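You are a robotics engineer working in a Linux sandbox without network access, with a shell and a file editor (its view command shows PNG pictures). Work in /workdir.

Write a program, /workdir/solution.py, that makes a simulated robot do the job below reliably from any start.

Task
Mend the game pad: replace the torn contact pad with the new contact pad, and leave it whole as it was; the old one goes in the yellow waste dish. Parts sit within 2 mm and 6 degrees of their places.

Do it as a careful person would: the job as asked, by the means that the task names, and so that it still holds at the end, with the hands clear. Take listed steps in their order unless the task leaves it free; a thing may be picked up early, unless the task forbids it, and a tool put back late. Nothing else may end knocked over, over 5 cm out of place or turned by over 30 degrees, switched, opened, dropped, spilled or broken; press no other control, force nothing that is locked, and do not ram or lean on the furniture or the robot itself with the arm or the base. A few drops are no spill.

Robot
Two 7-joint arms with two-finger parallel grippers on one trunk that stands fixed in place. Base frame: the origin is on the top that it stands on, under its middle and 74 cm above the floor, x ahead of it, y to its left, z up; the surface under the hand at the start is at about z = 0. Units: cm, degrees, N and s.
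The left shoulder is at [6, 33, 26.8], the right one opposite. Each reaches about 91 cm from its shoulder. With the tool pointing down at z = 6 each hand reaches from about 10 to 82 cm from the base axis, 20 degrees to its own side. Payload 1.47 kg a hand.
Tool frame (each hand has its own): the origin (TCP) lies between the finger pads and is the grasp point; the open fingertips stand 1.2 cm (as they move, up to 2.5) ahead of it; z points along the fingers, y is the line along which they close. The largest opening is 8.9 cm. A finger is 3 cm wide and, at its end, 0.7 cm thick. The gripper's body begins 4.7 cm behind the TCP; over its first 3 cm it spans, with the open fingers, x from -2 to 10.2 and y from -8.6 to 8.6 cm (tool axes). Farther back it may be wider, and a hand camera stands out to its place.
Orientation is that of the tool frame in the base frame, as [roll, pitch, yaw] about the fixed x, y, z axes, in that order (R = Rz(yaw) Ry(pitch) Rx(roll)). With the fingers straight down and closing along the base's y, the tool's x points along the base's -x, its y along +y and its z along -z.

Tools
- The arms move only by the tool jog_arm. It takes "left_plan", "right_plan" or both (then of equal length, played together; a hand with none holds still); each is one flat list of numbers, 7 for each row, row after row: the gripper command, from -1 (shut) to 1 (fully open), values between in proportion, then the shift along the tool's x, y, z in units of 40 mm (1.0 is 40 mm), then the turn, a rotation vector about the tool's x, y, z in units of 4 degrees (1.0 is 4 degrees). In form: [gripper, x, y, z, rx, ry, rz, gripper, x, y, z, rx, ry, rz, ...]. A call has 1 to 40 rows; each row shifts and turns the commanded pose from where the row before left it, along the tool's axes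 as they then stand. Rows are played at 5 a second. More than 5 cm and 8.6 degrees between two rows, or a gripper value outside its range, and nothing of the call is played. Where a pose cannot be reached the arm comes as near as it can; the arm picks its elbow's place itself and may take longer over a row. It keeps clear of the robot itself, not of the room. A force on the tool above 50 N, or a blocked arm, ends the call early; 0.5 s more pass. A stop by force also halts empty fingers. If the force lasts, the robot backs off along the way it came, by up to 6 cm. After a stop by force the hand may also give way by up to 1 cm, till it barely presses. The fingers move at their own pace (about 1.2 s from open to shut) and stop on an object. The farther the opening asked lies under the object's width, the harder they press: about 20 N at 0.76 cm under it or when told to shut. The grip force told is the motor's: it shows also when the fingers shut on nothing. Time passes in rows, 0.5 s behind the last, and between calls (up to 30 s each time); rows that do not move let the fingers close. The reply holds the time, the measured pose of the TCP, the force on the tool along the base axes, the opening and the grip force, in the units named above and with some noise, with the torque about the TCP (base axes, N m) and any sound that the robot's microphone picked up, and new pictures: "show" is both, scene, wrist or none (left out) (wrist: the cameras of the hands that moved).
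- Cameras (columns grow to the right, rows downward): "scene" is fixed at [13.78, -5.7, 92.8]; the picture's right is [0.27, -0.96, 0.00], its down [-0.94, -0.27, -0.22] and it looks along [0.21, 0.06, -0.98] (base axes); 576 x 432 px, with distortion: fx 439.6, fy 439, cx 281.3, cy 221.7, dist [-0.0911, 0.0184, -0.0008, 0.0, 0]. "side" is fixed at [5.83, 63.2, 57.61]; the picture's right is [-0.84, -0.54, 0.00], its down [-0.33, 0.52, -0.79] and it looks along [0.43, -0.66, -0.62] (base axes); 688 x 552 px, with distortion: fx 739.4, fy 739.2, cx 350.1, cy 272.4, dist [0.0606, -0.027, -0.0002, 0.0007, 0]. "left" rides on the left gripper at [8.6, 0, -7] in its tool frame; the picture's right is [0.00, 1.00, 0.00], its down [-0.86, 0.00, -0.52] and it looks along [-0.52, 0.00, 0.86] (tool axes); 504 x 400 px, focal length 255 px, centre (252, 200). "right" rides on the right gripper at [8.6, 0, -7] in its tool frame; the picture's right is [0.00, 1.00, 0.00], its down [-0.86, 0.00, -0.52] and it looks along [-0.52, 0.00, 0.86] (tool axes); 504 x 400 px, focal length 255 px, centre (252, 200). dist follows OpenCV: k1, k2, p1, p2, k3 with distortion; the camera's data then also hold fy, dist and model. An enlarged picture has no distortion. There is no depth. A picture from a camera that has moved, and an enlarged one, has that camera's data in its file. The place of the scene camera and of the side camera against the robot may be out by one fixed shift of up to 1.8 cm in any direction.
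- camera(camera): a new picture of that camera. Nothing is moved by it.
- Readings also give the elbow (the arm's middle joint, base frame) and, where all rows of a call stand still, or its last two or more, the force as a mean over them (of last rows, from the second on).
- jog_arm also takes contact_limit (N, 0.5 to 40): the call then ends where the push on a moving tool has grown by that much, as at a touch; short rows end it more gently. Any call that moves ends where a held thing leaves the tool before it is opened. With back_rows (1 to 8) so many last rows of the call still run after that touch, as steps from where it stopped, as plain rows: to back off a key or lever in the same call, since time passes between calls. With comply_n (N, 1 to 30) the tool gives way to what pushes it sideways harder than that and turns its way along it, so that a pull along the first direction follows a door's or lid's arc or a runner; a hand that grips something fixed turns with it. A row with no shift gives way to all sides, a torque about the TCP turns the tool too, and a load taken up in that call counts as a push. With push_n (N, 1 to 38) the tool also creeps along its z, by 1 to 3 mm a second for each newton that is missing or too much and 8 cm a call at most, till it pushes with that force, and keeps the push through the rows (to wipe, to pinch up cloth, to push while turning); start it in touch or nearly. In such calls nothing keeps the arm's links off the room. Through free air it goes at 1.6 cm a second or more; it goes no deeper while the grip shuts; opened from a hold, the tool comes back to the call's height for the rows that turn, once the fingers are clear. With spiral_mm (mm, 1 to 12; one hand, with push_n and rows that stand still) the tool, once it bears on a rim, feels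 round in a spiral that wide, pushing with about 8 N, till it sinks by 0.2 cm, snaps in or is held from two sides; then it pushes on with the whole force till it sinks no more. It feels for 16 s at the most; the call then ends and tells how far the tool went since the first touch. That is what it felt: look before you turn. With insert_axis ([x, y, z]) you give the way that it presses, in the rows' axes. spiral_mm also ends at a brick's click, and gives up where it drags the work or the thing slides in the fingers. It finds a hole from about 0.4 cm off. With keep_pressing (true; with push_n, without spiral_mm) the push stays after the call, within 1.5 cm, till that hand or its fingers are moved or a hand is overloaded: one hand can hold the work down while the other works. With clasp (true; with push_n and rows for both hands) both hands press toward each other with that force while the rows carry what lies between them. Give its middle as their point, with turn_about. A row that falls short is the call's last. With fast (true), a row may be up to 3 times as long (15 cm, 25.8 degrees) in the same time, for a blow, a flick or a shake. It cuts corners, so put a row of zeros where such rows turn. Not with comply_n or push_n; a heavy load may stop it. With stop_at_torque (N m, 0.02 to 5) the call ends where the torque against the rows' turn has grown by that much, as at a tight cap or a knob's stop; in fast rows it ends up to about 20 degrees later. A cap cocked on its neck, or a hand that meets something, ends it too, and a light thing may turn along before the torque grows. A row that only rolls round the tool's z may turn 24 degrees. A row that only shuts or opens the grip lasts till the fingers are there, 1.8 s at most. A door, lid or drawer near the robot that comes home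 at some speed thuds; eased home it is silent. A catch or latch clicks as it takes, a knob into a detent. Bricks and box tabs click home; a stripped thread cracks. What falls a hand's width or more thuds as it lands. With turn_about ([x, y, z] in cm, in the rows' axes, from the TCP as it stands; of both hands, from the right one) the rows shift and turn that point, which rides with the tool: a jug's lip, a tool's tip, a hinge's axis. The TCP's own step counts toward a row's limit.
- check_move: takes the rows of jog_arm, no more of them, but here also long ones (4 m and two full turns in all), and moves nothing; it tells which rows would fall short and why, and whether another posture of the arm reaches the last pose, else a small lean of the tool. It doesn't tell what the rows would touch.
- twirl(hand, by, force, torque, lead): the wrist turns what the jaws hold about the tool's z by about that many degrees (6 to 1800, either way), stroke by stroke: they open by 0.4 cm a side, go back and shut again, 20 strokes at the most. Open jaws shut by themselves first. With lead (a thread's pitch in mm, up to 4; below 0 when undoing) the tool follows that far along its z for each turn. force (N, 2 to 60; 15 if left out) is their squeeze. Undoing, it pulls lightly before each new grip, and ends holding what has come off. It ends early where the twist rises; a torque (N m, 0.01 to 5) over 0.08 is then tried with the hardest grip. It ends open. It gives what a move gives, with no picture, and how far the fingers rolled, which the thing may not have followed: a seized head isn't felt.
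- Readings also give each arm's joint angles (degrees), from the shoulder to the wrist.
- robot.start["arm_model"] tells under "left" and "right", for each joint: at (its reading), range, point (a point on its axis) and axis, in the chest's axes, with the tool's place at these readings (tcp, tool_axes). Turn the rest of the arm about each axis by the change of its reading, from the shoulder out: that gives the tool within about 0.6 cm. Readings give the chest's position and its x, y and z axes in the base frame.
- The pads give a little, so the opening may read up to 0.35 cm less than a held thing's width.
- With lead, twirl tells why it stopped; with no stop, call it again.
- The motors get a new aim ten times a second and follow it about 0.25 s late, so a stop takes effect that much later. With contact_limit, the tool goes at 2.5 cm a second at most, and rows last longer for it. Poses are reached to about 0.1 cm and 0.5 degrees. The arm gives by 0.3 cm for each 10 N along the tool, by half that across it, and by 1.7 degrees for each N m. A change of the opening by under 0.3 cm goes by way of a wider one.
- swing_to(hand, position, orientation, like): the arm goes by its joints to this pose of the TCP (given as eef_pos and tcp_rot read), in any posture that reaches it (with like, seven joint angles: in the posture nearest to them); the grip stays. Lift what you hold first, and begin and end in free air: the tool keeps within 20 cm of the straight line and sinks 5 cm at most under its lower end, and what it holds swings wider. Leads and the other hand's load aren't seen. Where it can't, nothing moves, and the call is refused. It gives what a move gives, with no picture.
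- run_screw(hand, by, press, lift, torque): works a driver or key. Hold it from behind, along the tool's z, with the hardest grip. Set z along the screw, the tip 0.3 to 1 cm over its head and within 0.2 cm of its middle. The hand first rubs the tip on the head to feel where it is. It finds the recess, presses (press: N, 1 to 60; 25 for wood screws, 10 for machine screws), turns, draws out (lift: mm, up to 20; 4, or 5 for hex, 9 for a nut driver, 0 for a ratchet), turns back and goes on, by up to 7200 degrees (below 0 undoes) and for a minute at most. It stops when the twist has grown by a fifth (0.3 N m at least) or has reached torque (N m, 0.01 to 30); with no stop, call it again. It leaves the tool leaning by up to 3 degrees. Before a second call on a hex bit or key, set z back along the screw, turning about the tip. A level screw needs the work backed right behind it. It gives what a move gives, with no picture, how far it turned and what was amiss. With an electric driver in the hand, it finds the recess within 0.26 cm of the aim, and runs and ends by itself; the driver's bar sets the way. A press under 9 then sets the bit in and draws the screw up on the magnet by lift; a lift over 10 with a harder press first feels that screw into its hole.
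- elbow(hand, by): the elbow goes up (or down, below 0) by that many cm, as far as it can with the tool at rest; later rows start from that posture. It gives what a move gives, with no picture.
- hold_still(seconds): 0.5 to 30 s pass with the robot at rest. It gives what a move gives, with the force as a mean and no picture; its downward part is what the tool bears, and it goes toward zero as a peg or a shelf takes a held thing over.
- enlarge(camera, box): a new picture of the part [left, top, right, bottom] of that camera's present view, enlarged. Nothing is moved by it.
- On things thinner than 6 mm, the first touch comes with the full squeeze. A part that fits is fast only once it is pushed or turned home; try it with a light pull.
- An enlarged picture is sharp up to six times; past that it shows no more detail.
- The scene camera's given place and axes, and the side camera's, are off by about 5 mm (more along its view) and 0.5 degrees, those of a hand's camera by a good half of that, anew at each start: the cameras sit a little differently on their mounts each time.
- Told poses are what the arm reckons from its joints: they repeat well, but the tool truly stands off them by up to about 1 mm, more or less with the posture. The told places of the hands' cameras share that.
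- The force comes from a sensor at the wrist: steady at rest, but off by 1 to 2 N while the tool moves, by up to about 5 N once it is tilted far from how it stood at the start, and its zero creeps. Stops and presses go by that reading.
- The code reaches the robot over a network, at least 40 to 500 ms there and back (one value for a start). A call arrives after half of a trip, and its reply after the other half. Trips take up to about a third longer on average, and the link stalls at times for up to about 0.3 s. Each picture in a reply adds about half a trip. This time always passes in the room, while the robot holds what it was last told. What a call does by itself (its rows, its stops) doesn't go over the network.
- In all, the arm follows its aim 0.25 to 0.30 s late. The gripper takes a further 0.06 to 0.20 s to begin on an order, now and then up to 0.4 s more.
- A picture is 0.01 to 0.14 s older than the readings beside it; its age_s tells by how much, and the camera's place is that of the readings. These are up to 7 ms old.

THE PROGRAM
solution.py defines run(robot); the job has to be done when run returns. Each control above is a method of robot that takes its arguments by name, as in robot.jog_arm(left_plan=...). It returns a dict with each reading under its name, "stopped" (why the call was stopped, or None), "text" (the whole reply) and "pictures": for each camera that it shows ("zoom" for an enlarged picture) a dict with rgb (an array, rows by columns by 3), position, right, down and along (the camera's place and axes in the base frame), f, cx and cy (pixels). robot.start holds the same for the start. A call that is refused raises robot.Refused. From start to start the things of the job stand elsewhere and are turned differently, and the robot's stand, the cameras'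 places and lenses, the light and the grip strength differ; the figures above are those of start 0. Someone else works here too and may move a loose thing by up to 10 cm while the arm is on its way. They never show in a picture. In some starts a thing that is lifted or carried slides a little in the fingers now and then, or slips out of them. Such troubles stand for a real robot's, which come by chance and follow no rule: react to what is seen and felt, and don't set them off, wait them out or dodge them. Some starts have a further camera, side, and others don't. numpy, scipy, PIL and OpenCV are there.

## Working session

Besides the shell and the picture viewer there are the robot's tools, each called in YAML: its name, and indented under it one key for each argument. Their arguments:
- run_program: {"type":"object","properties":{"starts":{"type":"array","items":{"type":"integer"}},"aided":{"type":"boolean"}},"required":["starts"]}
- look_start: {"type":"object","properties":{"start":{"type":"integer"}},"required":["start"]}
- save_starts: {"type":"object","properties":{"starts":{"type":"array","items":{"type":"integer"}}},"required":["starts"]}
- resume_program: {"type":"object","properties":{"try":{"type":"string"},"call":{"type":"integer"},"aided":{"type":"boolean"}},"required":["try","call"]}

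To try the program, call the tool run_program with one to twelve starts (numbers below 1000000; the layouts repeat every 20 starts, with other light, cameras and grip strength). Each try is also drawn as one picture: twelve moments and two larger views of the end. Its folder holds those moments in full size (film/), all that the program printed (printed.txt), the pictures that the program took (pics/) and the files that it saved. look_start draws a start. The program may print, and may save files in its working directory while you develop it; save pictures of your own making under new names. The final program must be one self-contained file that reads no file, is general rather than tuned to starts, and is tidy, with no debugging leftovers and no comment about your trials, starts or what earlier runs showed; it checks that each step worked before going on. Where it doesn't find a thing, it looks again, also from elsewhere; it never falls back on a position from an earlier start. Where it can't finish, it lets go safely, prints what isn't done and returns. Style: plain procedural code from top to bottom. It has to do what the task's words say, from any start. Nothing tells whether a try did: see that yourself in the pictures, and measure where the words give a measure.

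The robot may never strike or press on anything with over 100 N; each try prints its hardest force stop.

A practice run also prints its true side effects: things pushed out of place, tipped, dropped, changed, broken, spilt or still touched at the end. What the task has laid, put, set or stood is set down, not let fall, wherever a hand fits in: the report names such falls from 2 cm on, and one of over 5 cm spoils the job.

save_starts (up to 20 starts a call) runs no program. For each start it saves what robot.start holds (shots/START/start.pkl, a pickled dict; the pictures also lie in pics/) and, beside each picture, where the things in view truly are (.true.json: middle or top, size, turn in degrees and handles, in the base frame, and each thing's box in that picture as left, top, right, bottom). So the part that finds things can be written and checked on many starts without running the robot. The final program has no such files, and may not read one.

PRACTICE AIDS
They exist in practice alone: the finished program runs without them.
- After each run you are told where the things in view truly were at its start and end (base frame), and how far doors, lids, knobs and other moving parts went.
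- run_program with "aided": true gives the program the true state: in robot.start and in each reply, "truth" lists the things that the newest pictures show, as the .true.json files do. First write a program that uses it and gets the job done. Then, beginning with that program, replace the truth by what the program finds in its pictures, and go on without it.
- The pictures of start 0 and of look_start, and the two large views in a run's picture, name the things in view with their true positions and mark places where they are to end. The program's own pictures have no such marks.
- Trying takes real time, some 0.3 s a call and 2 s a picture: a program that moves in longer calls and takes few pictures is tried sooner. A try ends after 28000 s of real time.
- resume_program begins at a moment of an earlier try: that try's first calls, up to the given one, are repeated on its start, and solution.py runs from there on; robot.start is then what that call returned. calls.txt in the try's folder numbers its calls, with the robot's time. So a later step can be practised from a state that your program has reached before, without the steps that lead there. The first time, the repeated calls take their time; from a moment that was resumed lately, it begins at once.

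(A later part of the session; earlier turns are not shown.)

run_program:
  starts: [0,1,2,3,4,5]
  aided: true

```text
start 0: the program ran to its end; ended at 220 s after 182 calls; force stops 0; side effects: none; picture: runs/011_start0/film.png
truly, at the start (base frame, cm): new contact pad middle [50.4, -9.7, 0.3], turned -86.0 degrees; game pad front shell middle [35.2, 6.0, 2.9], turned -90.0 degrees; shoulder key middle [39.1, 9.8, 3.1], turned -90.0 degrees; shoulder key middle [39.1, 2.2, 3.1], turned -90.0 degrees; game pad rear shell middle [35.2, 6.0, 3.7], turned -90.0 degrees; yellow waste dish top [30.5, -11.3, 0.4], turned 22.0 degrees; waste dish middle [30.5, -11.3, 1.2], turned 22.0 degrees; game pad leaflet middle [63.6, 6.0, 13.3], turned -90.0 degrees; parts mat middle [37.2, 29.5, 0.6], turned -90.0 degrees
truly, at the end (base frame, cm): new contact pad middle [46.0, 23.0, 0.7], turned -90.0 degrees; game pad front shell middle [35.2, 6.0, 2.9], turned -90.0 degrees; shoulder key middle [39.1, 9.8, 3.1], turned -90.0 degrees; shoulder key middle [39.1, 2.2, 3.1], turned -90.0 degrees; game pad rear shell middle [35.2, 6.0, 3.7], turned -90.0 degrees; yellow waste dish top [30.5, -11.3, 0.4], turned 22.0 degrees; parts mat middle [37.2, 29.5, 0.6], turned -90.0 degrees; game pad leaflet middle [63.6, 6.0, 13.3], turned -90.0 degrees; waste dish middle [30.5, -11.3, 1.2], turned 22.0 degrees
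t=2.6 p=[46.32, -35.12, 47.14] r=[-179.8, 0.1, 160.0] F=[-0.2, 0.1, 0.0] o=8.88 g=0.0   [-1.0, -8.0, -1.6, 84.9, -0.4, 103.0, -162.7] [7.1, -33.2, 56.5]
t=5.3 p=[38.6, 14.19, 30.11] r=[179.9, 0.0, -89.9] F=[-0.1, 0.0, 0.1] o=8.88 g=0.1   [30.0, -19.9, -0.1, 124.8, 0.0, 75.2, -59.9] [1.69, 35.49, 56.1]
0 22.2 ([-0.02, -0.02, 2.21], 0, 0, 2.79) ([-0.03, -0.04, 2.17], 0, 0, 2.79) ([0.06, 0.01, 2.12], -1, 0, 2.79) ([-0.07, 0.04, 2.16], -1, 1, 2.79) []
1 39.8 ([-0.01, -0.04, 2.29], 0, 0, 2.79) ([0.01, -0.04, 2.2], 0, 1, 2.79) ([-0.01, -0.07, 2.18], 0, 1, 2.79) ([-0.02, -0.02, 2.2], 0, 1, 2.79) []
2 57.1 ([-0.04, -0.02, 2.23], 0, 0, 2.79) ([-0.04, -0.07, 2.25], 0, 0, 2.79) ([0.05, -0.08, 2.51], 0, 0, 2.79) ([-0.05, 0.03, 2.45], 0, 0, 2.79) []
3 74.3 ([-0.07, 0.04, 2.24], 0, 0, 2.79) ([0.0, 0.01, 2.2], 0, 0, 2.79) ([-0.08, -0.03, 2.15], 0, 0, 2.79) ([-0.07, 0.01, 2.22], 0, 0, 2.79) []
4 91.2 ([-0.01, 0.02, 2.26], 0, 1, 2.79) ([0.02, -0.02, 2.28], 0, 1, 2.79) ([-0.07, 0.01, 2.28], 0, 1, 2.79) ([-0.04, -0.02, 2.21], 0, 1, 2.79) []
5 109.0 ([0.04, -0.05, 2.2], 0, 0, 2.79) ([0.09, -0.05, 2.21], 0, 0, 2.79) ([0.09, -0.08, 2.24], 0, 1, 2.79) ([0.01, -0.01, 2.18], 0, 0, 2.79) []
6 126.6 ([-0.02, 0.05, 2.24], 1, 1, 2.79) ([-0.01, -0.04, 2.23], 0, 1, 2.79) ([0.02, 0.02, 2.23], 0, 1, 2.79) ([0.06, 0.03, 2.3], 0, 1, 2.79) []
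7 144.1 ([0.04, -0.01, 2.22], 0, 0, 2.79) ([0.12, -0.06, 2.21], 0, 0, 2.79) ([0.1, -0.03, 2.19], 0, 0, 2.79) ([0.07, 0.03, 2.26], 0, 0, 2.79) []
8 161.5 ([-0.01, -0.0, 2.26], 0, 0, 2.79) ([-0.06, 0.04, 2.19], 0, 0, 2.79) ([0.01, -0.03, 2.28], 0, 0, 2.79) ([-0.0, 0.01, 2.26], 0, 0, 2.79) []
9 179.5 ([0.02, -0.02, 2.25], 0, 0, 2.79) ([-0.06, 0.01, 2.24], 0, 0, 2.79) ([-0.06, 0.01, 2.23], 0, 0, 2.79) ([0.01, 0.02, 2.18], 0, 1, 2.79) []
10 196.4 ([0.04, -0.02, 2.34], 0, 0, 2.79) ([0.02, -0.06, 2.28], 0, 0, 2.79) ([0.03, 0.04, 2.26], 0, 0, 2.79) ([0.07, 0.02, 2.3], 0, 0, 2.79) []
11 214.3 ([0.04, -0.02, 2.31], 0, 0, 2.79) ([0.04, -0.0, 2.34], 0, 1, 2.79) ([-0.02, 0.01, 2.32], 0, 1, 2.79) ([0.04, 0.04, 2.3], 0, 1, 2.79) []

start 1: the program ran to its end; ended at 161 s after 182 calls; force stops 0; side effects: none; picture: runs/011_start1/film.png
truly, at the start (base frame, cm): new contact pad middle [38.7, -6.0, 0.3], turned 156.0 degrees; game pad front shell middle [25.2, 6.0, 2.9], turned -90.0 degrees; shoulder key middle [29.1, 9.8, 3.1], turned -90.0 degrees; shoulder key middle [29.1, 2.2, 3.1], turned -90.0 degrees; game pad rear shell middle [25.2, 6.0, 3.7], turned -90.0 degrees; yellow waste dish top [22.9, -12.7, 0.4], turned -26.0 degrees; game pad leaflet middle [53.6, 6.0, 13.3], turned -90.0 degrees; parts mat middle [27.2, 29.5, 0.6], turned -90.0 degrees; waste dish middle [22.9, -12.7, 1.2], turned -26.0 degrees
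truly, at the end (base frame, cm): new contact pad middle [36.0, 23.1, 0.7], turned 180.0 degrees; game pad front shell middle [25.2, 6.0, 2.9], turned -90.0 degrees; shoulder key middle [29.1, 9.8, 3.1], turned -90.0 degrees; shoulder key middle [29.1, 2.2, 3.1], turned -90.0 degrees; game pad rear shell middle [25.2, 6.0, 3.7], turned -90.0 degrees; yellow waste dish top [22.9, -12.7, 0.4], turned -26.0 degrees; parts mat middle [27.2, 29.5, 0.6], turned -90.0 degrees; game pad leaflet middle [53.6, 6.0, 13.3], turned -90.0 degrees; waste dish middle [22.9, -12.7, 1.2], turned -26.0 degrees
t=1.9 p=[46.32, -35.15, 47.13] r=[179.7, 0.2, 160.2] F=[-0.1, 0.0, 0.2] o=8.88 g=0.1   [-1.4, -8.2, -1.5, 85.2, 0.0, 102.7, -163.1] [7.01, -33.2, 56.6]
t=4.2 p=[38.57, 14.17, 30.01] r=[179.7, 0.0, -90.0] F=[0.3, 0.0, -0.1] o=8.88 g=0.0   [29.4, -19.7, 0.4, 124.8, 0.3, 75.2, -60.2] [1.7, 35.39, 56.2]
0 15.6 ([-0.03, 0.0, 2.25], -89, 1, 2.79) ([0.0, -0.03, 2.15], -89, 1, 2.79) ([0.08, 0.02, 2.25], -89, 1, 2.79) ([0.02, 0.12, 2.29], -89, 1, 2.79) []
1 29.7 ([0.1, 0.11, 2.22], -90, 0, 2.79) ([0.14, 0.04, 2.18], -90, 0, 2.79) ([0.04, 0.03, 2.24], -90, 0, 2.79) ([0.02, 0.08, 2.24], -90, 0, 2.79) []
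2 42.1 ([-0.06, 0.01, 2.28], -90, 0, 2.79) ([-0.06, 0.05, 2.3], -90, 0, 2.79) ([-0.04, 0.08, 2.28], -90, 1, 2.79) ([0.01, 0.01, 2.24], -90, 1, 2.79) []
3 55.2 ([0.04, -0.01, 2.28], -90, 0, 2.79) ([0.01, -0.02, 2.2], -90, 0, 2.79) ([-0.01, 0.08, 2.19], -90, 1, 2.79) ([-0.01, -0.01, 2.27], -90, 1, 2.79) []
4 68.5 ([0.02, -0.0, 2.27], -90, 0, 2.79) ([-0.01, 0.02, 2.25], -90, 0, 2.79) ([0.04, 0.08, 2.26], -90, 0, 2.79) ([0.05, -0.0, 2.23], -90, 0, 2.79) []
5 81.9 ([0.1, 0.02, 2.26], -90, 0, 2.79) ([0.13, 0.04, 2.21], -90, 0, 2.79) ([0.01, 0.08, 2.19], -90, 0, 2.79) ([0.08, 0.01, 2.21], -90, 0, 2.79) []
6 94.5 ([-0.03, 0.09, 2.33], -89, 1, 2.79) ([0.01, 0.06, 2.32], -90, 1, 2.79) ([-0.09, 0.09, 2.28], -90, 1, 2.79) ([-0.06, 0.1, 2.28], -89, 0, 2.79) []
7 106.7 ([-0.03, -0.0, 2.3], -90, 0, 2.79) ([-0.03, 0.02, 2.28], -89, 1, 2.79) ([-0.03, 0.05, 2.31], -90, 1, 2.79) ([-0.06, 0.01, 2.18], -89, 1, 2.79) []
8 119.1 ([-0.02, -0.01, 2.25], -90, 0, 2.79) ([-0.02, -0.01, 2.27], -90, 1, 2.79) ([-0.0, 0.08, 2.19], -90, 1, 2.79) ([-0.03, 0.03, 2.17], -90, 1, 2.79) []
9 131.3 ([0.13, 0.04, 2.28], -90, 1, 2.79) ([0.19, 0.03, 2.19], -90, 1, 2.79) ([0.18, 0.08, 2.27], -90, 1, 2.79) ([0.04, 0.07, 2.27], -90, 1, 2.79) []
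10 143.7 ([-0.01, 0.03, 2.35], -90, 0, 2.79) ([-0.03, 0.1, 2.39], -90, 1, 2.79) ([0.0, 0.06, 2.35], -90, 0, 2.79) ([0.0, 0.05, 2.34], -90, 1, 2.79) []
11 156.1 ([-0.07, 0.0, 2.29], -90, 0, 2.79) ([-0.07, 0.03, 2.28], -90, 0, 2.79) ([-0.11, -0.01, 2.3], -90, 0, 2.79) ([-0.1, 0.06, 2.26], -90, 0, 2.79) []

start 2: the program ran to its end; ended at 216 s after 182 calls; force stops 0; side effects: none; picture: runs/011_start2/film.png
truly, at the start (base frame, cm): new contact pad middle [38.5, 0.3, 0.3], turned 86.0 degrees; game pad front shell middle [25.2, 6.0, 2.9], turned -90.0 degrees; shoulder key middle [29.1, 9.8, 3.1], turned -90.0 degrees; shoulder key middle [29.1, 2.2, 3.1], turned -90.0 degrees; game pad rear shell middle [25.2, 6.0, 3.7], turned -90.0 degrees; yellow waste dish top [23.0, -10.9, 0.4], turned -161.0 degrees; game pad leaflet middle [53.6, 6.0, 13.3], turned -90.0 degrees; waste dish middle [23.0, -10.9, 1.2], turned -161.0 degrees; parts mat middle [27.2, 29.5, 0.6], turned -90.0 degrees
truly, at the end (base frame, cm): new contact pad middle [36.0, 23.0, 0.7], turned 91.0 degrees; game pad front shell middle [25.2, 6.0, 2.9], turned -90.0 degrees; shoulder key middle [29.1, 9.8, 3.1], turned -90.0 degrees; shoulder key middle [29.1, 2.2, 3.1], turned -90.0 degrees; game pad rear shell middle [25.2, 6.0, 3.7], turned -90.0 degrees; yellow waste dish top [23.0, -10.9, 0.4], turned -161.0 degrees; parts mat middle [27.2, 29.5, 0.6], turned -90.0 degrees; game pad leaflet middle [53.6, 6.0, 13.3], turned -90.0 degrees; waste dish middle [23.0, -10.9, 1.2], turned -161.0 degrees
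t=2.6 p=[46.28, -35.13, 47.15] r=[-179.9, -0.1, 159.9] F=[0.0, -0.1, -0.3] o=8.87 g=0.1   [-2.3, -7.9, -0.6, 84.9, -0.2, 103.2, -162.9] [7.22, -33.09, 56.49]
t=5.4 p=[38.59, 14.25, 30.1] r=[-180.0, -0.1, -90.0] F=[-0.1, -0.1, 0.2] o=8.87 g=0.0   [29.6, -20.1, 0.3, 125.0, 0.1, 75.0, -60.2] [1.53, 35.51, 56.1]
0 19.3 ([0.05, 0.07, 2.34], 180, 0, 2.79) ([0.09, 0.03, 2.28], -180, 0, 2.79) ([0.17, 0.05, 2.32], -180, 1, 2.79) ([0.14, 0.06, 2.28], -180, 0, 2.79) []
1 36.7 ([0.0, 0.02, 2.33], 180, 0, 2.79) ([-0.01, 0.01, 2.36], -180, 0, 2.79) ([-0.08, 0.12, 2.33], -180, 0, 2.79) ([-0.08, 0.05, 2.23], -180, 0, 2.79) []
2 53.7 ([0.12, 0.08, 2.31], -180, 0, 2.79) ([0.11, 0.04, 2.3], -180, 0, 2.79) ([0.16, 0.05, 2.28], -180, 0, 2.79) ([0.04, 0.07, 2.26], -180, 0, 2.79) []
3 70.8 ([0.0, 0.07, 2.16], -180, 0, 2.79) ([0.09, 0.03, 2.25], -180, 0, 2.79) ([-0.03, 0.03, 2.17], -179, 1, 2.79) ([0.02, 0.11, 2.2], -179, 1, 2.79) []
4 87.7 ([0.05, 0.0, 2.28], 180, 0, 2.79) ([0.05, 0.05, 2.3], -179, 1, 2.79) ([0.06, 0.02, 2.25], 180, 0, 2.79) ([0.12, 0.04, 2.25], -180, 0, 2.79) []
5 105.2 ([-0.0, 0.02, 2.33], 180, 0, 2.79) ([-0.11, -0.01, 2.31], -180, 0, 2.79) ([-0.09, 0.03, 2.31], 180, 0, 2.79) ([-0.04, 0.02, 2.32], 180, 0, 2.79) []
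6 122.1 ([-0.06, 0.06, 2.33], 180, 1, 2.79) ([-0.08, 0.05, 2.31], -180, 1, 2.79) ([-0.09, 0.02, 2.31], 180, 1, 2.79) ([-0.12, 0.07, 2.29], 180, 1, 2.79) []
7 139.5 ([0.02, 0.1, 2.32], -180, 0, 2.79) ([0.12, 0.0, 2.36], 180, 1, 2.79) ([-0.01, 0.04, 2.31], 180, 0, 2.79) ([0.06, 0.08, 2.33], 180, 0, 2.79) []
8 157.0 ([0.03, 0.07, 2.26], 180, 0, 2.79) ([0.07, 0.01, 2.23], 180, 1, 2.79) ([0.05, 0.01, 2.22], -180, 1, 2.79) ([0.06, 0.08, 2.23], -180, 1, 2.79) []
9 176.0 ([-0.03, -0.0, 2.31], 180, 0, 2.79) ([0.04, 0.02, 2.32], -180, 1, 2.79) ([-0.09, 0.07, 2.29], -180, 1, 2.79) ([-0.01, 0.11, 2.31], -180, 1, 2.79) []
10 192.8 ([-0.0, 0.08, 2.35], 179, 0, 2.79) ([0.0, 0.03, 2.31], 179, 0, 2.79) ([0.05, 0.04, 2.36], 179, 0, 2.79) ([-0.04, 0.08, 2.32], -180, 0, 2.79) []
11 210.0 ([0.12, 0.09, 2.3], -179, 0, 2.79) ([0.1, 0.01, 2.27], -179, 0, 2.79) ([0.04, 0.07, 2.34], -179, 1, 2.79) ([0.12, 0.12, 2.26], -179, 1, 2.79) []

start 3: the program ran to its end; ended at 160 s after 182 calls; force stops 0; side effects: none; picture: runs/011_start3/film.png
truly, at the start (base frame, cm): new contact pad middle [16.3, -5.3, 0.3], turned -12.0 degrees; game pad front shell middle [35.1, 11.0, 2.9], turned -90.0 degrees; shoulder key middle [39.1, 14.8, 3.1], turned -90.0 degrees; shoulder key middle [39.1, 7.2, 3.1], turned -90.0 degrees; game pad rear shell middle [35.1, 11.0, 3.7], turned -90.0 degrees; yellow waste dish top [31.4, -6.4, 0.4], turned -170.0 degrees; waste dish middle [31.4, -6.4, 1.2], turned -170.0 degrees; parts mat middle [37.2, 34.5, 0.6], turned -90.0 degrees; game pad leaflet middle [63.6, 11.0, 13.3], turned -90.0 degrees
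truly, at the end (base frame, cm): new contact pad middle [46.1, 28.0, 0.7], turned 0.0 degrees; game pad front shell middle [35.1, 11.0, 2.9], turned -90.0 degrees; shoulder key middle [39.1, 14.8, 3.1], turned -90.0 degrees; shoulder key middle [39.1, 7.2, 3.1], turned -90.0 degrees; game pad rear shell middle [35.1, 11.0, 3.7], turned -90.0 degrees; yellow waste dish top [31.4, -6.4, 0.4], turned -170.0 degrees; parts mat middle [37.2, 34.5, 0.6], turned -90.0 degrees; game pad leaflet middle [63.6, 11.0, 13.3], turned -90.0 degrees; waste dish middle [31.4, -6.4, 1.2], turned -170.0 degrees
t=2.3 p=[46.38, -35.03, 47.11] r=[-179.9, -0.1, 160.1] F=[0.0, 0.3, -0.2] o=8.87 g=0.1   [-1.4, -7.8, -1.3, 84.8, -0.2, 103.1, -162.8] [7.2, -33.09, 56.5]
t=4.6 p=[38.58, 14.17, 29.98] r=[180.0, -0.1, -89.8] F=[0.2, 0.2, 0.3] o=8.87 g=0.0   [29.9, -20.0, 0.0, 125.2, 0.1, 74.8, -59.9] [1.58, 35.5, 56.11]
0 17.0 ([0.11, 0.0, 2.11], 90, 0, 2.81) ([0.11, 0.03, 2.15], 90, 0, 2.81) ([0.1, 0.01, 2.21], 90, 1, 2.81) ([0.12, 0.0, 2.2], 90, 0, 2.81) []
1 29.9 ([-0.03, -0.04, 2.23], 90, 0, 2.81) ([-0.01, -0.02, 2.17], 90, 0, 2.81) ([-0.09, -0.02, 2.21], 90, 0, 2.81) ([0.0, -0.05, 2.2], 90, 0, 2.81) []
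2 42.9 ([0.06, 0.02, 2.3], 89, 0, 2.84) ([0.07, -0.0, 2.26], 89, 0, 2.84) ([0.1, -0.05, 2.27], 89, 0, 2.84) ([0.09, 0.02, 2.26], 89, 0, 2.84) []
3 55.6 ([-0.08, -0.08, 2.23], 90, 1, 2.81) ([-0.05, -0.04, 2.21], 90, 1, 2.81) ([-0.04, 0.01, 2.21], 90, 0, 2.81) ([-0.08, 0.0, 2.2], 90, 1, 2.81) []
4 67.9 ([0.04, 0.01, 2.22], 90, 0, 2.81) ([0.02, -0.07, 2.16], 90, 0, 2.81) ([0.03, 0.02, 2.22], 90, 1, 2.81) ([0.1, 0.0, 2.22], 90, 0, 2.81) []
5 80.4 ([0.02, 0.02, 2.3], 90, 0, 2.81) ([-0.08, -0.0, 2.24], 90, 0, 2.81) ([-0.04, 0.03, 2.3], 90, 1, 2.81) ([0.01, 0.02, 2.29], 90, 0, 2.81) []
6 93.0 ([-0.03, -0.06, 2.3], 90, 1, 2.81) ([-0.0, 0.03, 2.28], 90, 1, 2.81) ([-0.06, 0.0, 2.21], 90, 1, 2.81) ([-0.05, 0.04, 2.31], 90, 1, 2.81) []
7 105.6 ([-0.02, -0.02, 2.12], 91, 0, 2.81) ([-0.08, -0.1, 2.14], 90, 1, 2.81) ([0.01, -0.02, 2.2], 90, 1, 2.81) ([-0.03, 0.03, 2.11], 90, 1, 2.81) []
8 118.2 ([0.04, 0.02, 2.32], 90, 1, 2.81) ([0.01, -0.03, 2.24], 90, 0, 2.81) ([0.08, 0.0, 2.26], 90, 0, 2.81) ([0.12, -0.04, 2.31], 90, 1, 2.81) []
9 130.9 ([0.03, 0.01, 2.3], 90, 0, 2.81) ([0.09, -0.02, 2.23], 90, 0, 2.81) ([0.09, -0.03, 2.27], 90, 0, 2.81) ([0.12, -0.03, 2.3], 90, 0, 2.81) []
10 143.1 ([0.0, -0.05, 2.3], 90, 0, 2.81) ([0.0, -0.03, 2.24], 90, 0, 2.81) ([-0.02, -0.01, 2.25], 90, 0, 2.81) ([-0.04, -0.01, 2.3], 90, 0, 2.81) []
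11 155.9 ([-0.02, 0.02, 2.29], 90, 0, 2.81) ([0.06, -0.0, 2.25], 90, 0, 2.81) ([-0.0, -0.06, 2.27], 90, 0, 2.81) ([0.0, -0.07, 2.25], 90, 1, 2.81) []

start 4: the program ran to its end; ended at 180 s after 182 calls; force stops 0; side effects: none; picture: runs/011_start4/film.png
truly, at the start (base frame, cm): new contact pad middle [38.5, -4.4, 0.3], turned -9.0 degrees; game pad front shell middle [25.1, 11.0, 2.9], turned -90.0 degrees; shoulder key middle [29.1, 14.8, 3.1], turned -90.0 degrees; shoulder key middle [29.1, 7.2, 3.1], turned -90.0 degrees; game pad rear shell middle [25.1, 11.0, 3.7], turned -90.0 degrees; yellow waste dish top [23.0, -6.1, 0.4], turned -2.0 degrees; game pad leaflet middle [53.6, 11.0, 13.3], turned -90.0 degrees; parts mat middle [27.2, 34.5, 0.6], turned -90.0 degrees; waste dish middle [23.0, -6.1, 1.2], turned -2.0 degrees
truly, at the end (base frame, cm): new contact pad middle [35.9, 28.0, 0.7], turned 0.0 degrees; game pad front shell middle [25.1, 11.0, 2.9], turned -90.0 degrees; shoulder key middle [29.1, 14.8, 3.1], turned -90.0 degrees; shoulder key middle [29.1, 7.2, 3.1], turned -90.0 degrees; game pad rear shell middle [25.1, 11.0, 3.7], turned -90.0 degrees; yellow waste dish top [23.0, -6.1, 0.4], turned -2.0 degrees; parts mat middle [27.2, 34.5, 0.6], turned -90.0 degrees; game pad leaflet middle [53.6, 11.0, 13.3], turned -90.0 degrees; waste dish middle [23.0, -6.1, 1.2], turned -2.0 degrees
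t=2.4 p=[46.33, -34.97, 47.11] r=[-179.9, 0.1, 159.8] F=[0.2, -0.1, 0.1] o=8.87 g=0.0   [-1.5, -8.0, -1.1, 85.0, -0.2, 102.9, -162.5] [7.09, -33.09, 56.51]
t=7.6 p=[38.58, 14.18, 30.02] r=[179.9, -0.2, -90.1] F=[0.1, 0.0, -0.3] o=8.87 g=0.0   [29.2, -19.9, 0.6, 125.0, 0.4, 74.9, -60.5] [1.6, 35.4, 56.1]
0 21.5 ([-0.1, -0.05, 2.31], 90, 0, 2.79) ([-0.09, 0.03, 2.28], 90, 1, 2.79) ([0.06, 0.13, 2.29], 90, 1, 2.79) ([0.06, 0.14, 2.27], 90, 1, 2.79) []
1 35.7 ([0.11, 0.04, 2.29], 90, 0, 2.79) ([0.05, 0.06, 2.21], 90, 0, 2.79) ([0.01, 0.05, 2.2], 90, 1, 2.79) ([-0.0, 0.07, 2.3], 90, 1, 2.79) []
2 49.3 ([-0.06, 0.03, 2.31], 90, 0, 2.79) ([-0.08, 0.01, 2.34], 90, 1, 2.79) ([-0.06, 0.01, 2.3], 90, 1, 2.79) ([-0.0, 0.13, 2.23], 90, 1, 2.79) []
3 63.1 ([0.05, 0.04, 2.28], 90, 0, 2.79) ([0.04, 0.04, 2.26], 90, 0, 2.79) ([0.01, 0.01, 2.23], 90, 0, 2.79) ([0.04, 0.08, 2.27], 90, 0, 2.79) []
4 77.5 ([0.02, 0.07, 2.3], 90, 0, 2.79) ([0.02, 0.07, 2.31], 90, 0, 2.79) ([0.14, 0.06, 2.29], 90, 0, 2.79) ([0.11, 0.09, 2.28], 90, 0, 2.79) []
5 92.3 ([-0.04, 0.05, 2.38], 90, 1, 2.79) ([0.01, -0.02, 2.28], 90, 2, 2.79) ([-0.06, 0.02, 2.27], 90, 2, 2.79) ([-0.08, 0.07, 2.35], 90, 1, 2.79) []
6 105.9 ([0.08, 0.1, 2.27], 90, 0, 2.79) ([0.12, 0.01, 2.3], 90, 0, 2.79) ([0.23, 0.03, 2.29], 90, 1, 2.79) ([0.18, 0.03, 2.24], 90, 1, 2.79) []
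7 120.0 ([-0.11, 0.06, 2.3], 90, 1, 2.79) ([-0.08, 0.0, 2.28], 90, 1, 2.79) ([-0.06, 0.01, 2.22], 90, 1, 2.79) ([-0.1, 0.11, 2.34], 90, 1, 2.79) []
8 133.6 ([-0.02, 0.01, 2.31], 90, 1, 2.79) ([-0.01, 0.02, 2.3], 90, 0, 2.79) ([0.12, 0.12, 2.29], 90, 1, 2.79) ([0.07, 0.12, 2.29], 90, 1, 2.79) []
9 147.8 ([0.02, 0.06, 2.28], 90, 0, 2.79) ([0.04, 0.06, 2.26], 90, 0, 2.79) ([0.04, 0.06, 2.21], 90, 0, 2.79) ([0.01, 0.12, 2.27], 90, 0, 2.79) []
10 161.6 ([-0.01, 0.0, 2.25], 90, 1, 2.79) ([0.05, 0.04, 2.35], 90, 2, 2.79) ([0.08, 0.02, 2.32], 90, 2, 2.79) ([-0.01, 0.11, 2.22], 90, 1, 2.79) []
11 175.3 ([0.05, 0.11, 2.17], 90, 1, 2.79) ([0.01, 0.11, 2.15], 89, 0, 2.79) ([0.02, 0.02, 2.17], 90, 1, 2.79) ([0.04, 0.03, 2.21], 90, 1, 2.79) []

start 5: the program ran to its end; ended at 175 s after 182 calls; force stops 0; side effects: none; picture: runs/011_start5/film.png
truly, at the start (base frame, cm): new contact pad middle [34.4, -3.0, 0.3], turned 31.0 degrees; game pad front shell middle [25.1, 11.0, 2.9], turned -90.0 degrees; shoulder key middle [29.1, 14.8, 3.1], turned -90.0 degrees; shoulder key middle [29.1, 7.2, 3.1], turned -90.0 degrees; game pad rear shell middle [25.1, 11.0, 3.7], turned -90.0 degrees; yellow waste dish top [27.8, -13.9, 0.4], turned 139.0 degrees; game pad leaflet middle [53.6, 11.0, 13.3], turned -90.0 degrees; waste dish middle [27.8, -13.9, 1.2], turned 139.0 degrees; parts mat middle [27.2, 34.5, 0.6], turned -90.0 degrees
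truly, at the end (base frame, cm): new contact pad middle [35.8, 28.2, 0.7], turned 0.0 degrees; game pad front shell middle [25.1, 11.0, 2.9], turned -90.0 degrees; shoulder key middle [29.1, 14.8, 3.1], turned -90.0 degrees; shoulder key middle [29.1, 7.2, 3.1], turned -90.0 degrees; game pad rear shell middle [25.1, 11.0, 3.7], turned -90.0 degrees; yellow waste dish top [27.8, -13.9, 0.4], turned 139.0 degrees; parts mat middle [27.2, 34.5, 0.6], turned -90.0 degrees; game pad leaflet middle [53.6, 11.0, 13.3], turned -90.0 degrees; waste dish middle [27.8, -13.9, 1.2], turned 139.0 degrees
t=2.5 p=[46.34, -35.04, 47.02] r=[180.0, 0.0, 159.9] F=[0.2, -0.1, 0.4] o=8.89 g=0.0   [-2.8, -8.0, 0.0, 85.2, 0.0, 102.8, -162.8] [7.1, -33.1, 56.5]
t=4.8 p=[38.6, 14.21, 30.05] r=[-179.9, -0.1, -89.9] F=[-0.2, 0.2, -0.1] o=8.89 g=0.1   [29.7, -20.1, 0.3, 125.1, 0.1, 74.8, -60.0] [1.61, 35.51, 56.1]
0 17.6 ([-1.36, -0.6, 2.88], 89, 0, 1.92) ([-1.03, -1.48, 7.08], 89, 0, 1.79) ([42.14, 1.5, 7.75], 120, 0, 1.79) ([42.49, 1.37, 3.52], 120, 0, 1.79) []
1 35.0 ([0.03, 0.04, 2.25], 91, 1, 2.81) ([0.07, 0.03, 2.11], 90, 1, 2.81) ([0.11, 0.1, 2.21], 91, 1, 2.81) ([0.09, 0.11, 2.22], 90, 1, 2.81) []
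2 47.9 ([0.02, 0.1, 2.24], 89, 0, 2.81) ([-0.04, 0.08, 2.19], 90, 0, 2.81) ([0.09, 0.09, 2.21], 89, 0, 2.81) ([0.04, 0.04, 2.19], 89, 0, 2.81) []
3 61.0 ([-0.04, 0.06, 2.32], 90, 1, 2.81) ([-0.1, 0.05, 2.3], 90, 1, 2.81) ([-0.02, 0.11, 2.28], 90, 0, 2.81) ([-0.12, 0.11, 2.3], 90, 1, 2.81) []
4 74.9 ([-0.12, 0.07, 2.33], 90, 0, 2.81) ([-0.09, 0.07, 2.34], 90, 0, 2.81) ([-0.09, 0.08, 2.3], 90, 1, 2.81) ([-0.12, 0.01, 2.32], 90, 0, 2.81) []
5 88.9 ([0.04, 0.09, 2.28], 90, 0, 2.81) ([0.12, 0.1, 2.28], 91, 1, 2.81) ([0.01, 0.04, 2.3], 90, 1, 2.81) ([0.09, 0.03, 2.3], 90, 0, 2.81) []
6 101.7 ([0.04, 0.02, 2.3], 90, 0, 2.81) ([-0.01, 0.12, 2.28], 90, 1, 2.81) ([0.08, 0.11, 2.3], 90, 1, 2.81) ([0.11, 0.08, 2.22], 90, 1, 2.81) []
7 115.0 ([0.05, 0.03, 2.29], 90, 0, 2.81) ([0.12, 0.01, 2.28], 90, 0, 2.81) ([0.05, 0.03, 2.26], 90, 0, 2.81) ([0.06, 0.02, 2.17], 90, 0, 2.81) []
8 127.8 ([0.02, 0.07, 2.28], 90, 0, 2.81) ([-0.0, 0.12, 2.31], 90, 1, 2.81) ([0.11, 0.03, 2.27], 90, 0, 2.81) ([0.01, 0.09, 2.27], 90, 0, 2.81) []
9 143.0 ([0.01, 0.07, 2.24], 90, 0, 2.81) ([-0.03, 0.06, 2.23], 90, 1, 2.81) ([0.03, 0.02, 2.25], 91, 1, 2.81) ([-0.05, 0.06, 2.24], 90, 1, 2.81) []
10 156.6 ([-0.04, 0.08, 2.29], 90, 0, 2.81) ([0.0, 0.14, 2.26], 90, 0, 2.81) ([-0.04, 0.04, 2.37], 91, 0, 2.81) ([0.02, 0.11, 2.31], 90, 0, 2.81) []
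11 170.8 ([-0.13, 0.05, 2.26], 90, 1, 2.81) ([-0.04, -0.0, 2.2], 90, 1, 2.81) ([-0.12, 0.04, 2.17], 90, 1, 2.81) ([-0.15, 0.06, 2.23], 90, 1, 2.81) []
```

```bash
cd /workdir; ls; ls dev runs | head -80; cat dev/lib.py; cat dev/pp.py; cat dev/off.py; cat dev/mk.sh
```

```text
dev
pics
runs
shots
solution.py
start0
dev:
e1.py
e10.py
e2.py
e3.py
e4.py
e5.py
e6.py
e7.py
e8.py
e9.py
kin.py
lib.py
mk.sh
mont.py
off.py
pp.py

runs:
002_start0
003_start0
004_start0
005_start0
006_start0
007_start0
008_start0
009_start0
010_start0
011_start0
011_start1
011_start2
011_start3
011_start4
011_start5
import numpy as np, cv2, pickle
from scipy.spatial.transform import Rotation as Rot

class S: pass
G = S()
def init(robot):
    G.robot = robot; G.last = robot.start; G.n = 0
    G.cmd = {h: pose(h) for h in ('left','right')}
    G.grip = {h: min(1,G.last[h+'_opening']/8.88*2-1) for h in ('left','right')}
def pose(h, r=None):
    r = r or G.last
    return np.array(r[h+'_eef_pos'], float), Rot.from_euler('xyz', r[h+'_tcp_rot'], degrees=True).as_matrix()
def down(yaw=0, pitch=0, roll=0):
    # fingers down, closing along base y when yaw = 0; pitch>0: fingers point forward (toward -tool x)
    return Rot.from_euler('z', yaw, degrees=True).as_matrix() @ Rot.from_euler('y', -pitch, degrees=True).as_matrix() @ Rot.from_euler('x', roll, degrees=True).as_matrix() @ np.diag([-1.,1,-1])
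def gval(w): return float(np.clip(w/8.88*2-1,-1,1))
def rows_to(p0,R0,p1,R1,g,step=3.5,turn=7.5,n=None):
    rv = Rot.from_matrix(R0.T@R1).as_rotvec()
    n = n or int(max(1,np.ceil(np.linalg.norm(p1-p0)/step),np.ceil(np.degrees(np.linalg.norm(rv))/turn)))
    out=[]; R=R0
    for i in range(n):
        d = R.T@((p1-p0)/n)
        out.append([g]+list(d/4)+list(np.degrees(rv)/n/4))
        R = R@Rot.from_rotvec(rv/n).as_matrix()
    return out
def brief(h):
    r=G.last
    snd=[l for l in r['text'].split('\n') if 'sound' in l.lower() or 'heard' in l.lower()]
    return f"t={r['time_s']} p={r[h+'_eef_pos']} r={r[h+'_tcp_rot']} F={r[h+'_ft_force']} o={r[h+'_opening']} g={r[h+'_grasp_force']} {(r['stopped'] or '')[:70]} {snd or ''}"
def jog(h, rows, quiet=False, **kw):
    for i in range(0,len(rows),40):
        G.last = G.robot.jog_arm(**{h+'_plan':[float(x) for r in rows[i:i+40] for x in r]}, **kw)
        if not quiet: print(brief(h))
        if G.last['stopped']: break
    return G.last
def move(h,p=None,R=None,w=None,step=3.5,turn=7.5,hold=0,**kw):
    p0,R0=G.cmd[h]
    p = p0 if p is None else np.array(p,float); R = R0 if R is None else R
    if w is not None: G.grip[h]=gval(w)
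    rows=rows_to(p0,R0,p,R,G.grip[h],step,turn)+[[G.grip[h],0,0,0,0,0,0]]*hold
    r=jog(h,rows,**kw)
    G.cmd[h]=(p,R) if not r['stopped'] and 'push_n' not in kw and 'comply_n' not in kw else pose(h)
    return r
def rel(h,d,**kw): return move(h,G.cmd[h][0]+np.array(d,float),**kw)
def grip(h,w,n=1,**kw):
    G.grip[h]=gval(w)
    return jog(h,[[G.grip[h],0,0,0,0,0,0]]*n,**kw)
def keep(name,pic,r=None):
    cv2.imwrite(name+'.png',pic['rgb'][:,:,::-1])
    d=dict(pic); 
    d['reading']={k:v for k,v in (r or G.last).items() if k not in('pictures','arm_model')}
    pickle.dump(d,open(name+'.pkl','wb'))
def shot(cam,name):
    r=G.robot.camera(camera=cam); keep(name,r['pictures'][cam]); G.truth=r.get('truth'); return r['pictures'][cam]
def zoom(cam,box,name):
    r=G.robot.enlarge(camera=cam,box=[int(b) for b in box]); keep(name,r['pictures']['zoom']); G.truth=r.get('truth'); return r['pictures']['zoom']
def proj(pic,P):
    d=np.atleast_2d(P)-pic['position']
    x=d@pic['right']/(d@pic['along']); y=d@pic['down']/(d@pic['along'])
    if 'dist' in pic:
        k1,k2,p1,p2,k3=pic['dist']; r2=x*x+y*y; s=1+k1*r2+k2*r2**2+k3*r2**3
        x,y=x*s+2*p1*x*y+p2*(r2+2*x*x), y*s+p1*(r2+2*y*y)+2*p2*x*y
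    return np.stack([pic['cx']+pic['f']*x,pic['cy']+pic.get('fy',pic['f'])*y],-1)
def handcam(h):
    p,R=pose(h)
    return dict(position=p+R@[8.6,0,-7],right=R@[0,1,0],down=R@[-.856,0,-.517],along=R@[-.517,0,.856],f=255.3,cx=252,cy=200)
def zoom_at(cam,P,size,name):
    c=handcam(cam) if cam in('left','right') else G.robot.start['pictures'].get(cam) or G.fixed[cam]
    u,v=proj(c,np.array(P,float))[0]
    s=size/2*c['f']/((np.array(P)-c['position'])@c['along'])
    W,H={'left':(504,400),'right':(504,400),'scene':(576,432),'side':(688,552)}[cam]
    return zoom(cam,[max(0,u-s),max(0,v-s*.8),min(W,u+s),min(H,v+s*.8)],name)
def truth(t=None):
    for x in t or G.truth or G.last.get('truth') or []:
        print('   ',{k:v for k,v in x.items() if k!='box'})
def tip(w): return 1.2+np.sqrt(5.5**2-(3.5465-(8.88-w)/2)**2)-4.204
def rpy(R): return [float(x) for x in Rot.from_matrix(R).as_euler('xyz',degrees=True)]
def swing(h,p,R,like):
    G.last=G.robot.swing_to(hand=h,position=[float(x) for x in p],orientation=rpy(R),like=like)
    G.cmd[h]=pose(h); print(brief(h),G.last[h+'_joint angles'],G.last[h+'_elbow'])
def look(P,yaw,dist=18,pitch=0,**kw):
    R=down(yaw,pitch)
    p=np.array(P)-dist*(R@[-.517,0,.856])-R@[8.6,0,-7]
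    return move('left',p,R,**kw)
def goto(p=None,R=None,w=None,fine=True,step=3.5,turn=7.5,**kw):
    h='left'
    p=G.cmd[h][0] if p is None else np.array(p,float); R=G.cmd[h][1] if R is None else R
    if w is not None: G.grip[h]=gval(w)
    for i in range(2):
        p0,R0=pose(h)
        e=np.linalg.norm(p-p0); a=np.degrees(np.linalg.norm(Rot.from_matrix(R0.T@R).as_rotvec()))
        if i and (not fine or (e<.09 and a<.5)): break
        r=jog(h,rows_to(p0,R0,p,R,G.grip[h],step,turn),**kw)
        if r['stopped']:
            G.cmd[h]=pose(h); return r
    G.cmd[h]=(p,R)
    return r
def tr(name):
    for x in G.truth or []:
        if name in x['name']: print('   ',x['name'],x['centre'],x['yaw'],x['tilt'],x['foot_top_z'])
def find(name):
    return [x for x in (G.truth or []) if name in x['name'] and 'centre' in x]
def home():
    swing('right',[46.29,-35.11,47.13],Rot.from_euler('xyz',[180,0,160],degrees=True).as_matrix(),[-3,-8,0,85,0,103,-163])
    swing('left',[38.57,14.2,30.07],down(90),[30,-20,0,125,0,75,-60])
O=np.array([37.0,6.0])
def pick(n,p,R,w,wo):
    print('== pick',n)
    goto([*pose('left')[0][:2],9],fine=False,quiet=True)
    goto([p[0],p[1],9],R,w=wo,fine=False,quiet=True)
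    goto([p[0],p[1],p[2]+1.2],step=1,quiet=True)
    r=rel('left',[0,0,-1.2],step=.3,contact_limit=4)
    grip('left',w-.45,n=1)
    rel('left',[0,0,.4],hold=1)
    goto([p[0],p[1],9],step=1,fine=False)
    zoom('left',[126,150,378,350],n+'_b')
def put(n,p,yaw,wo,tn,up=1.3):
    print('== put',n,p)
    goto([p[0],p[1],9],down(yaw),fine=False,quiet=True)
    goto([p[0],p[1],p[2]+up],step=1)
    rel('left',[0,0,-up-.3],contact_limit=3,step=.15)
    zoom('left',[126,150,378,350],n+'_d'); tr(tn)
    for i in range(2): rel('left',[0,0,-.1],hold=2)
    grip('left',wo,n=1)
    rel('left',[0,0,5],step=1.5)
    zoom('left',[126,80,378,280],n+'_e'); tr(tn)
import numpy as np, cv2, pickle, json, glob
def load(f): return pickle.load(open(f,'rb'))
def ray(pic,uv):
    uv=np.atleast_2d(np.array(uv,float))
    K=np.array([[pic['f'],0,pic['cx']],[0,pic.get('fy',pic['f']),pic['cy']],[0,0,1]])
    n=cv2.undistortPoints(uv[:,None],K,np.array(pic.get('dist',np.zeros(5)),float))[:,0]
    return n[:,:1]*pic['right']+n[:,1:]*pic['down']+pic['along']
def onz(pic,uv,z=0):
    d=ray(pic,uv); return pic['position']+d*((z-pic['position'][2])/d[:,2])[:,None]
def proj(pic,P):
    d=np.array(P,float)-pic['position']
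    x=d@pic['right']/(d@pic['along']); y=d@pic['down']/(d@pic['along'])
    if 'dist' in pic:
        k1,k2,p1,p2,k3=pic['dist']; r2=x*x+y*y; s=1+k1*r2+k2*r2**2+k3*r2**3
        x,y=x*s+2*p1*x*y+p2*(r2+2*x*x), y*s+p1*(r2+2*y*y)+2*p2*x*y
    return np.stack([pic['cx']+pic['f']*x,pic['cy']+pic.get('fy',pic['f'])*y],-1)
def ortho(pic,x0,x1,y0,y1,z,res):
    # picture: up = +x, left = +y
    xs=np.arange(x1,x0,-1/res); ys=np.arange(y1,y0,-1/res)
    X,Y=np.meshgrid(xs,ys,indexing='ij')
    uv=proj(pic,np.stack([X,Y,np.full_like(X,z)],-1)).astype(np.float32)
    return cv2.remap(pic['rgb'],uv[...,0],uv[...,1],cv2.INTER_CUBIC)
def grid(im,x0,x1,y0,y1,res,step=1):
    im=im.copy()
    for x in np.arange(np.ceil(x0/step)*step,x1,step):
        r=int(round((x1-x)*res)); cv2.line(im,(0,r),(10,r),(0,255,255),1); cv2.putText(im,f'{x:g}',(12,r+4),0,.4,(0,255,255),1)
        for y in np.arange(np.ceil(y0/step)*step,y1,step):
            c=int(round((y1-y)*res)); cv2.circle(im,(c,r),1,(0,255,255),-1)
    for y in np.arange(np.ceil(y0/step)*step,y1,step):
        c=int(round((y1-y)*res)); cv2.line(im,(c,0),(c,10),(0,255,255),1); cv2.putText(im,f'{y:g}',(c-8,22),0,.4,(0,255,255),1)
    return im
def save(f,rgb): cv2.imwrite(f,np.ascontiguousarray(rgb[:,:,::-1]))
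#!/bin/bash
cd /workdir; cat dev/lib.py "$@" > solution.py
```

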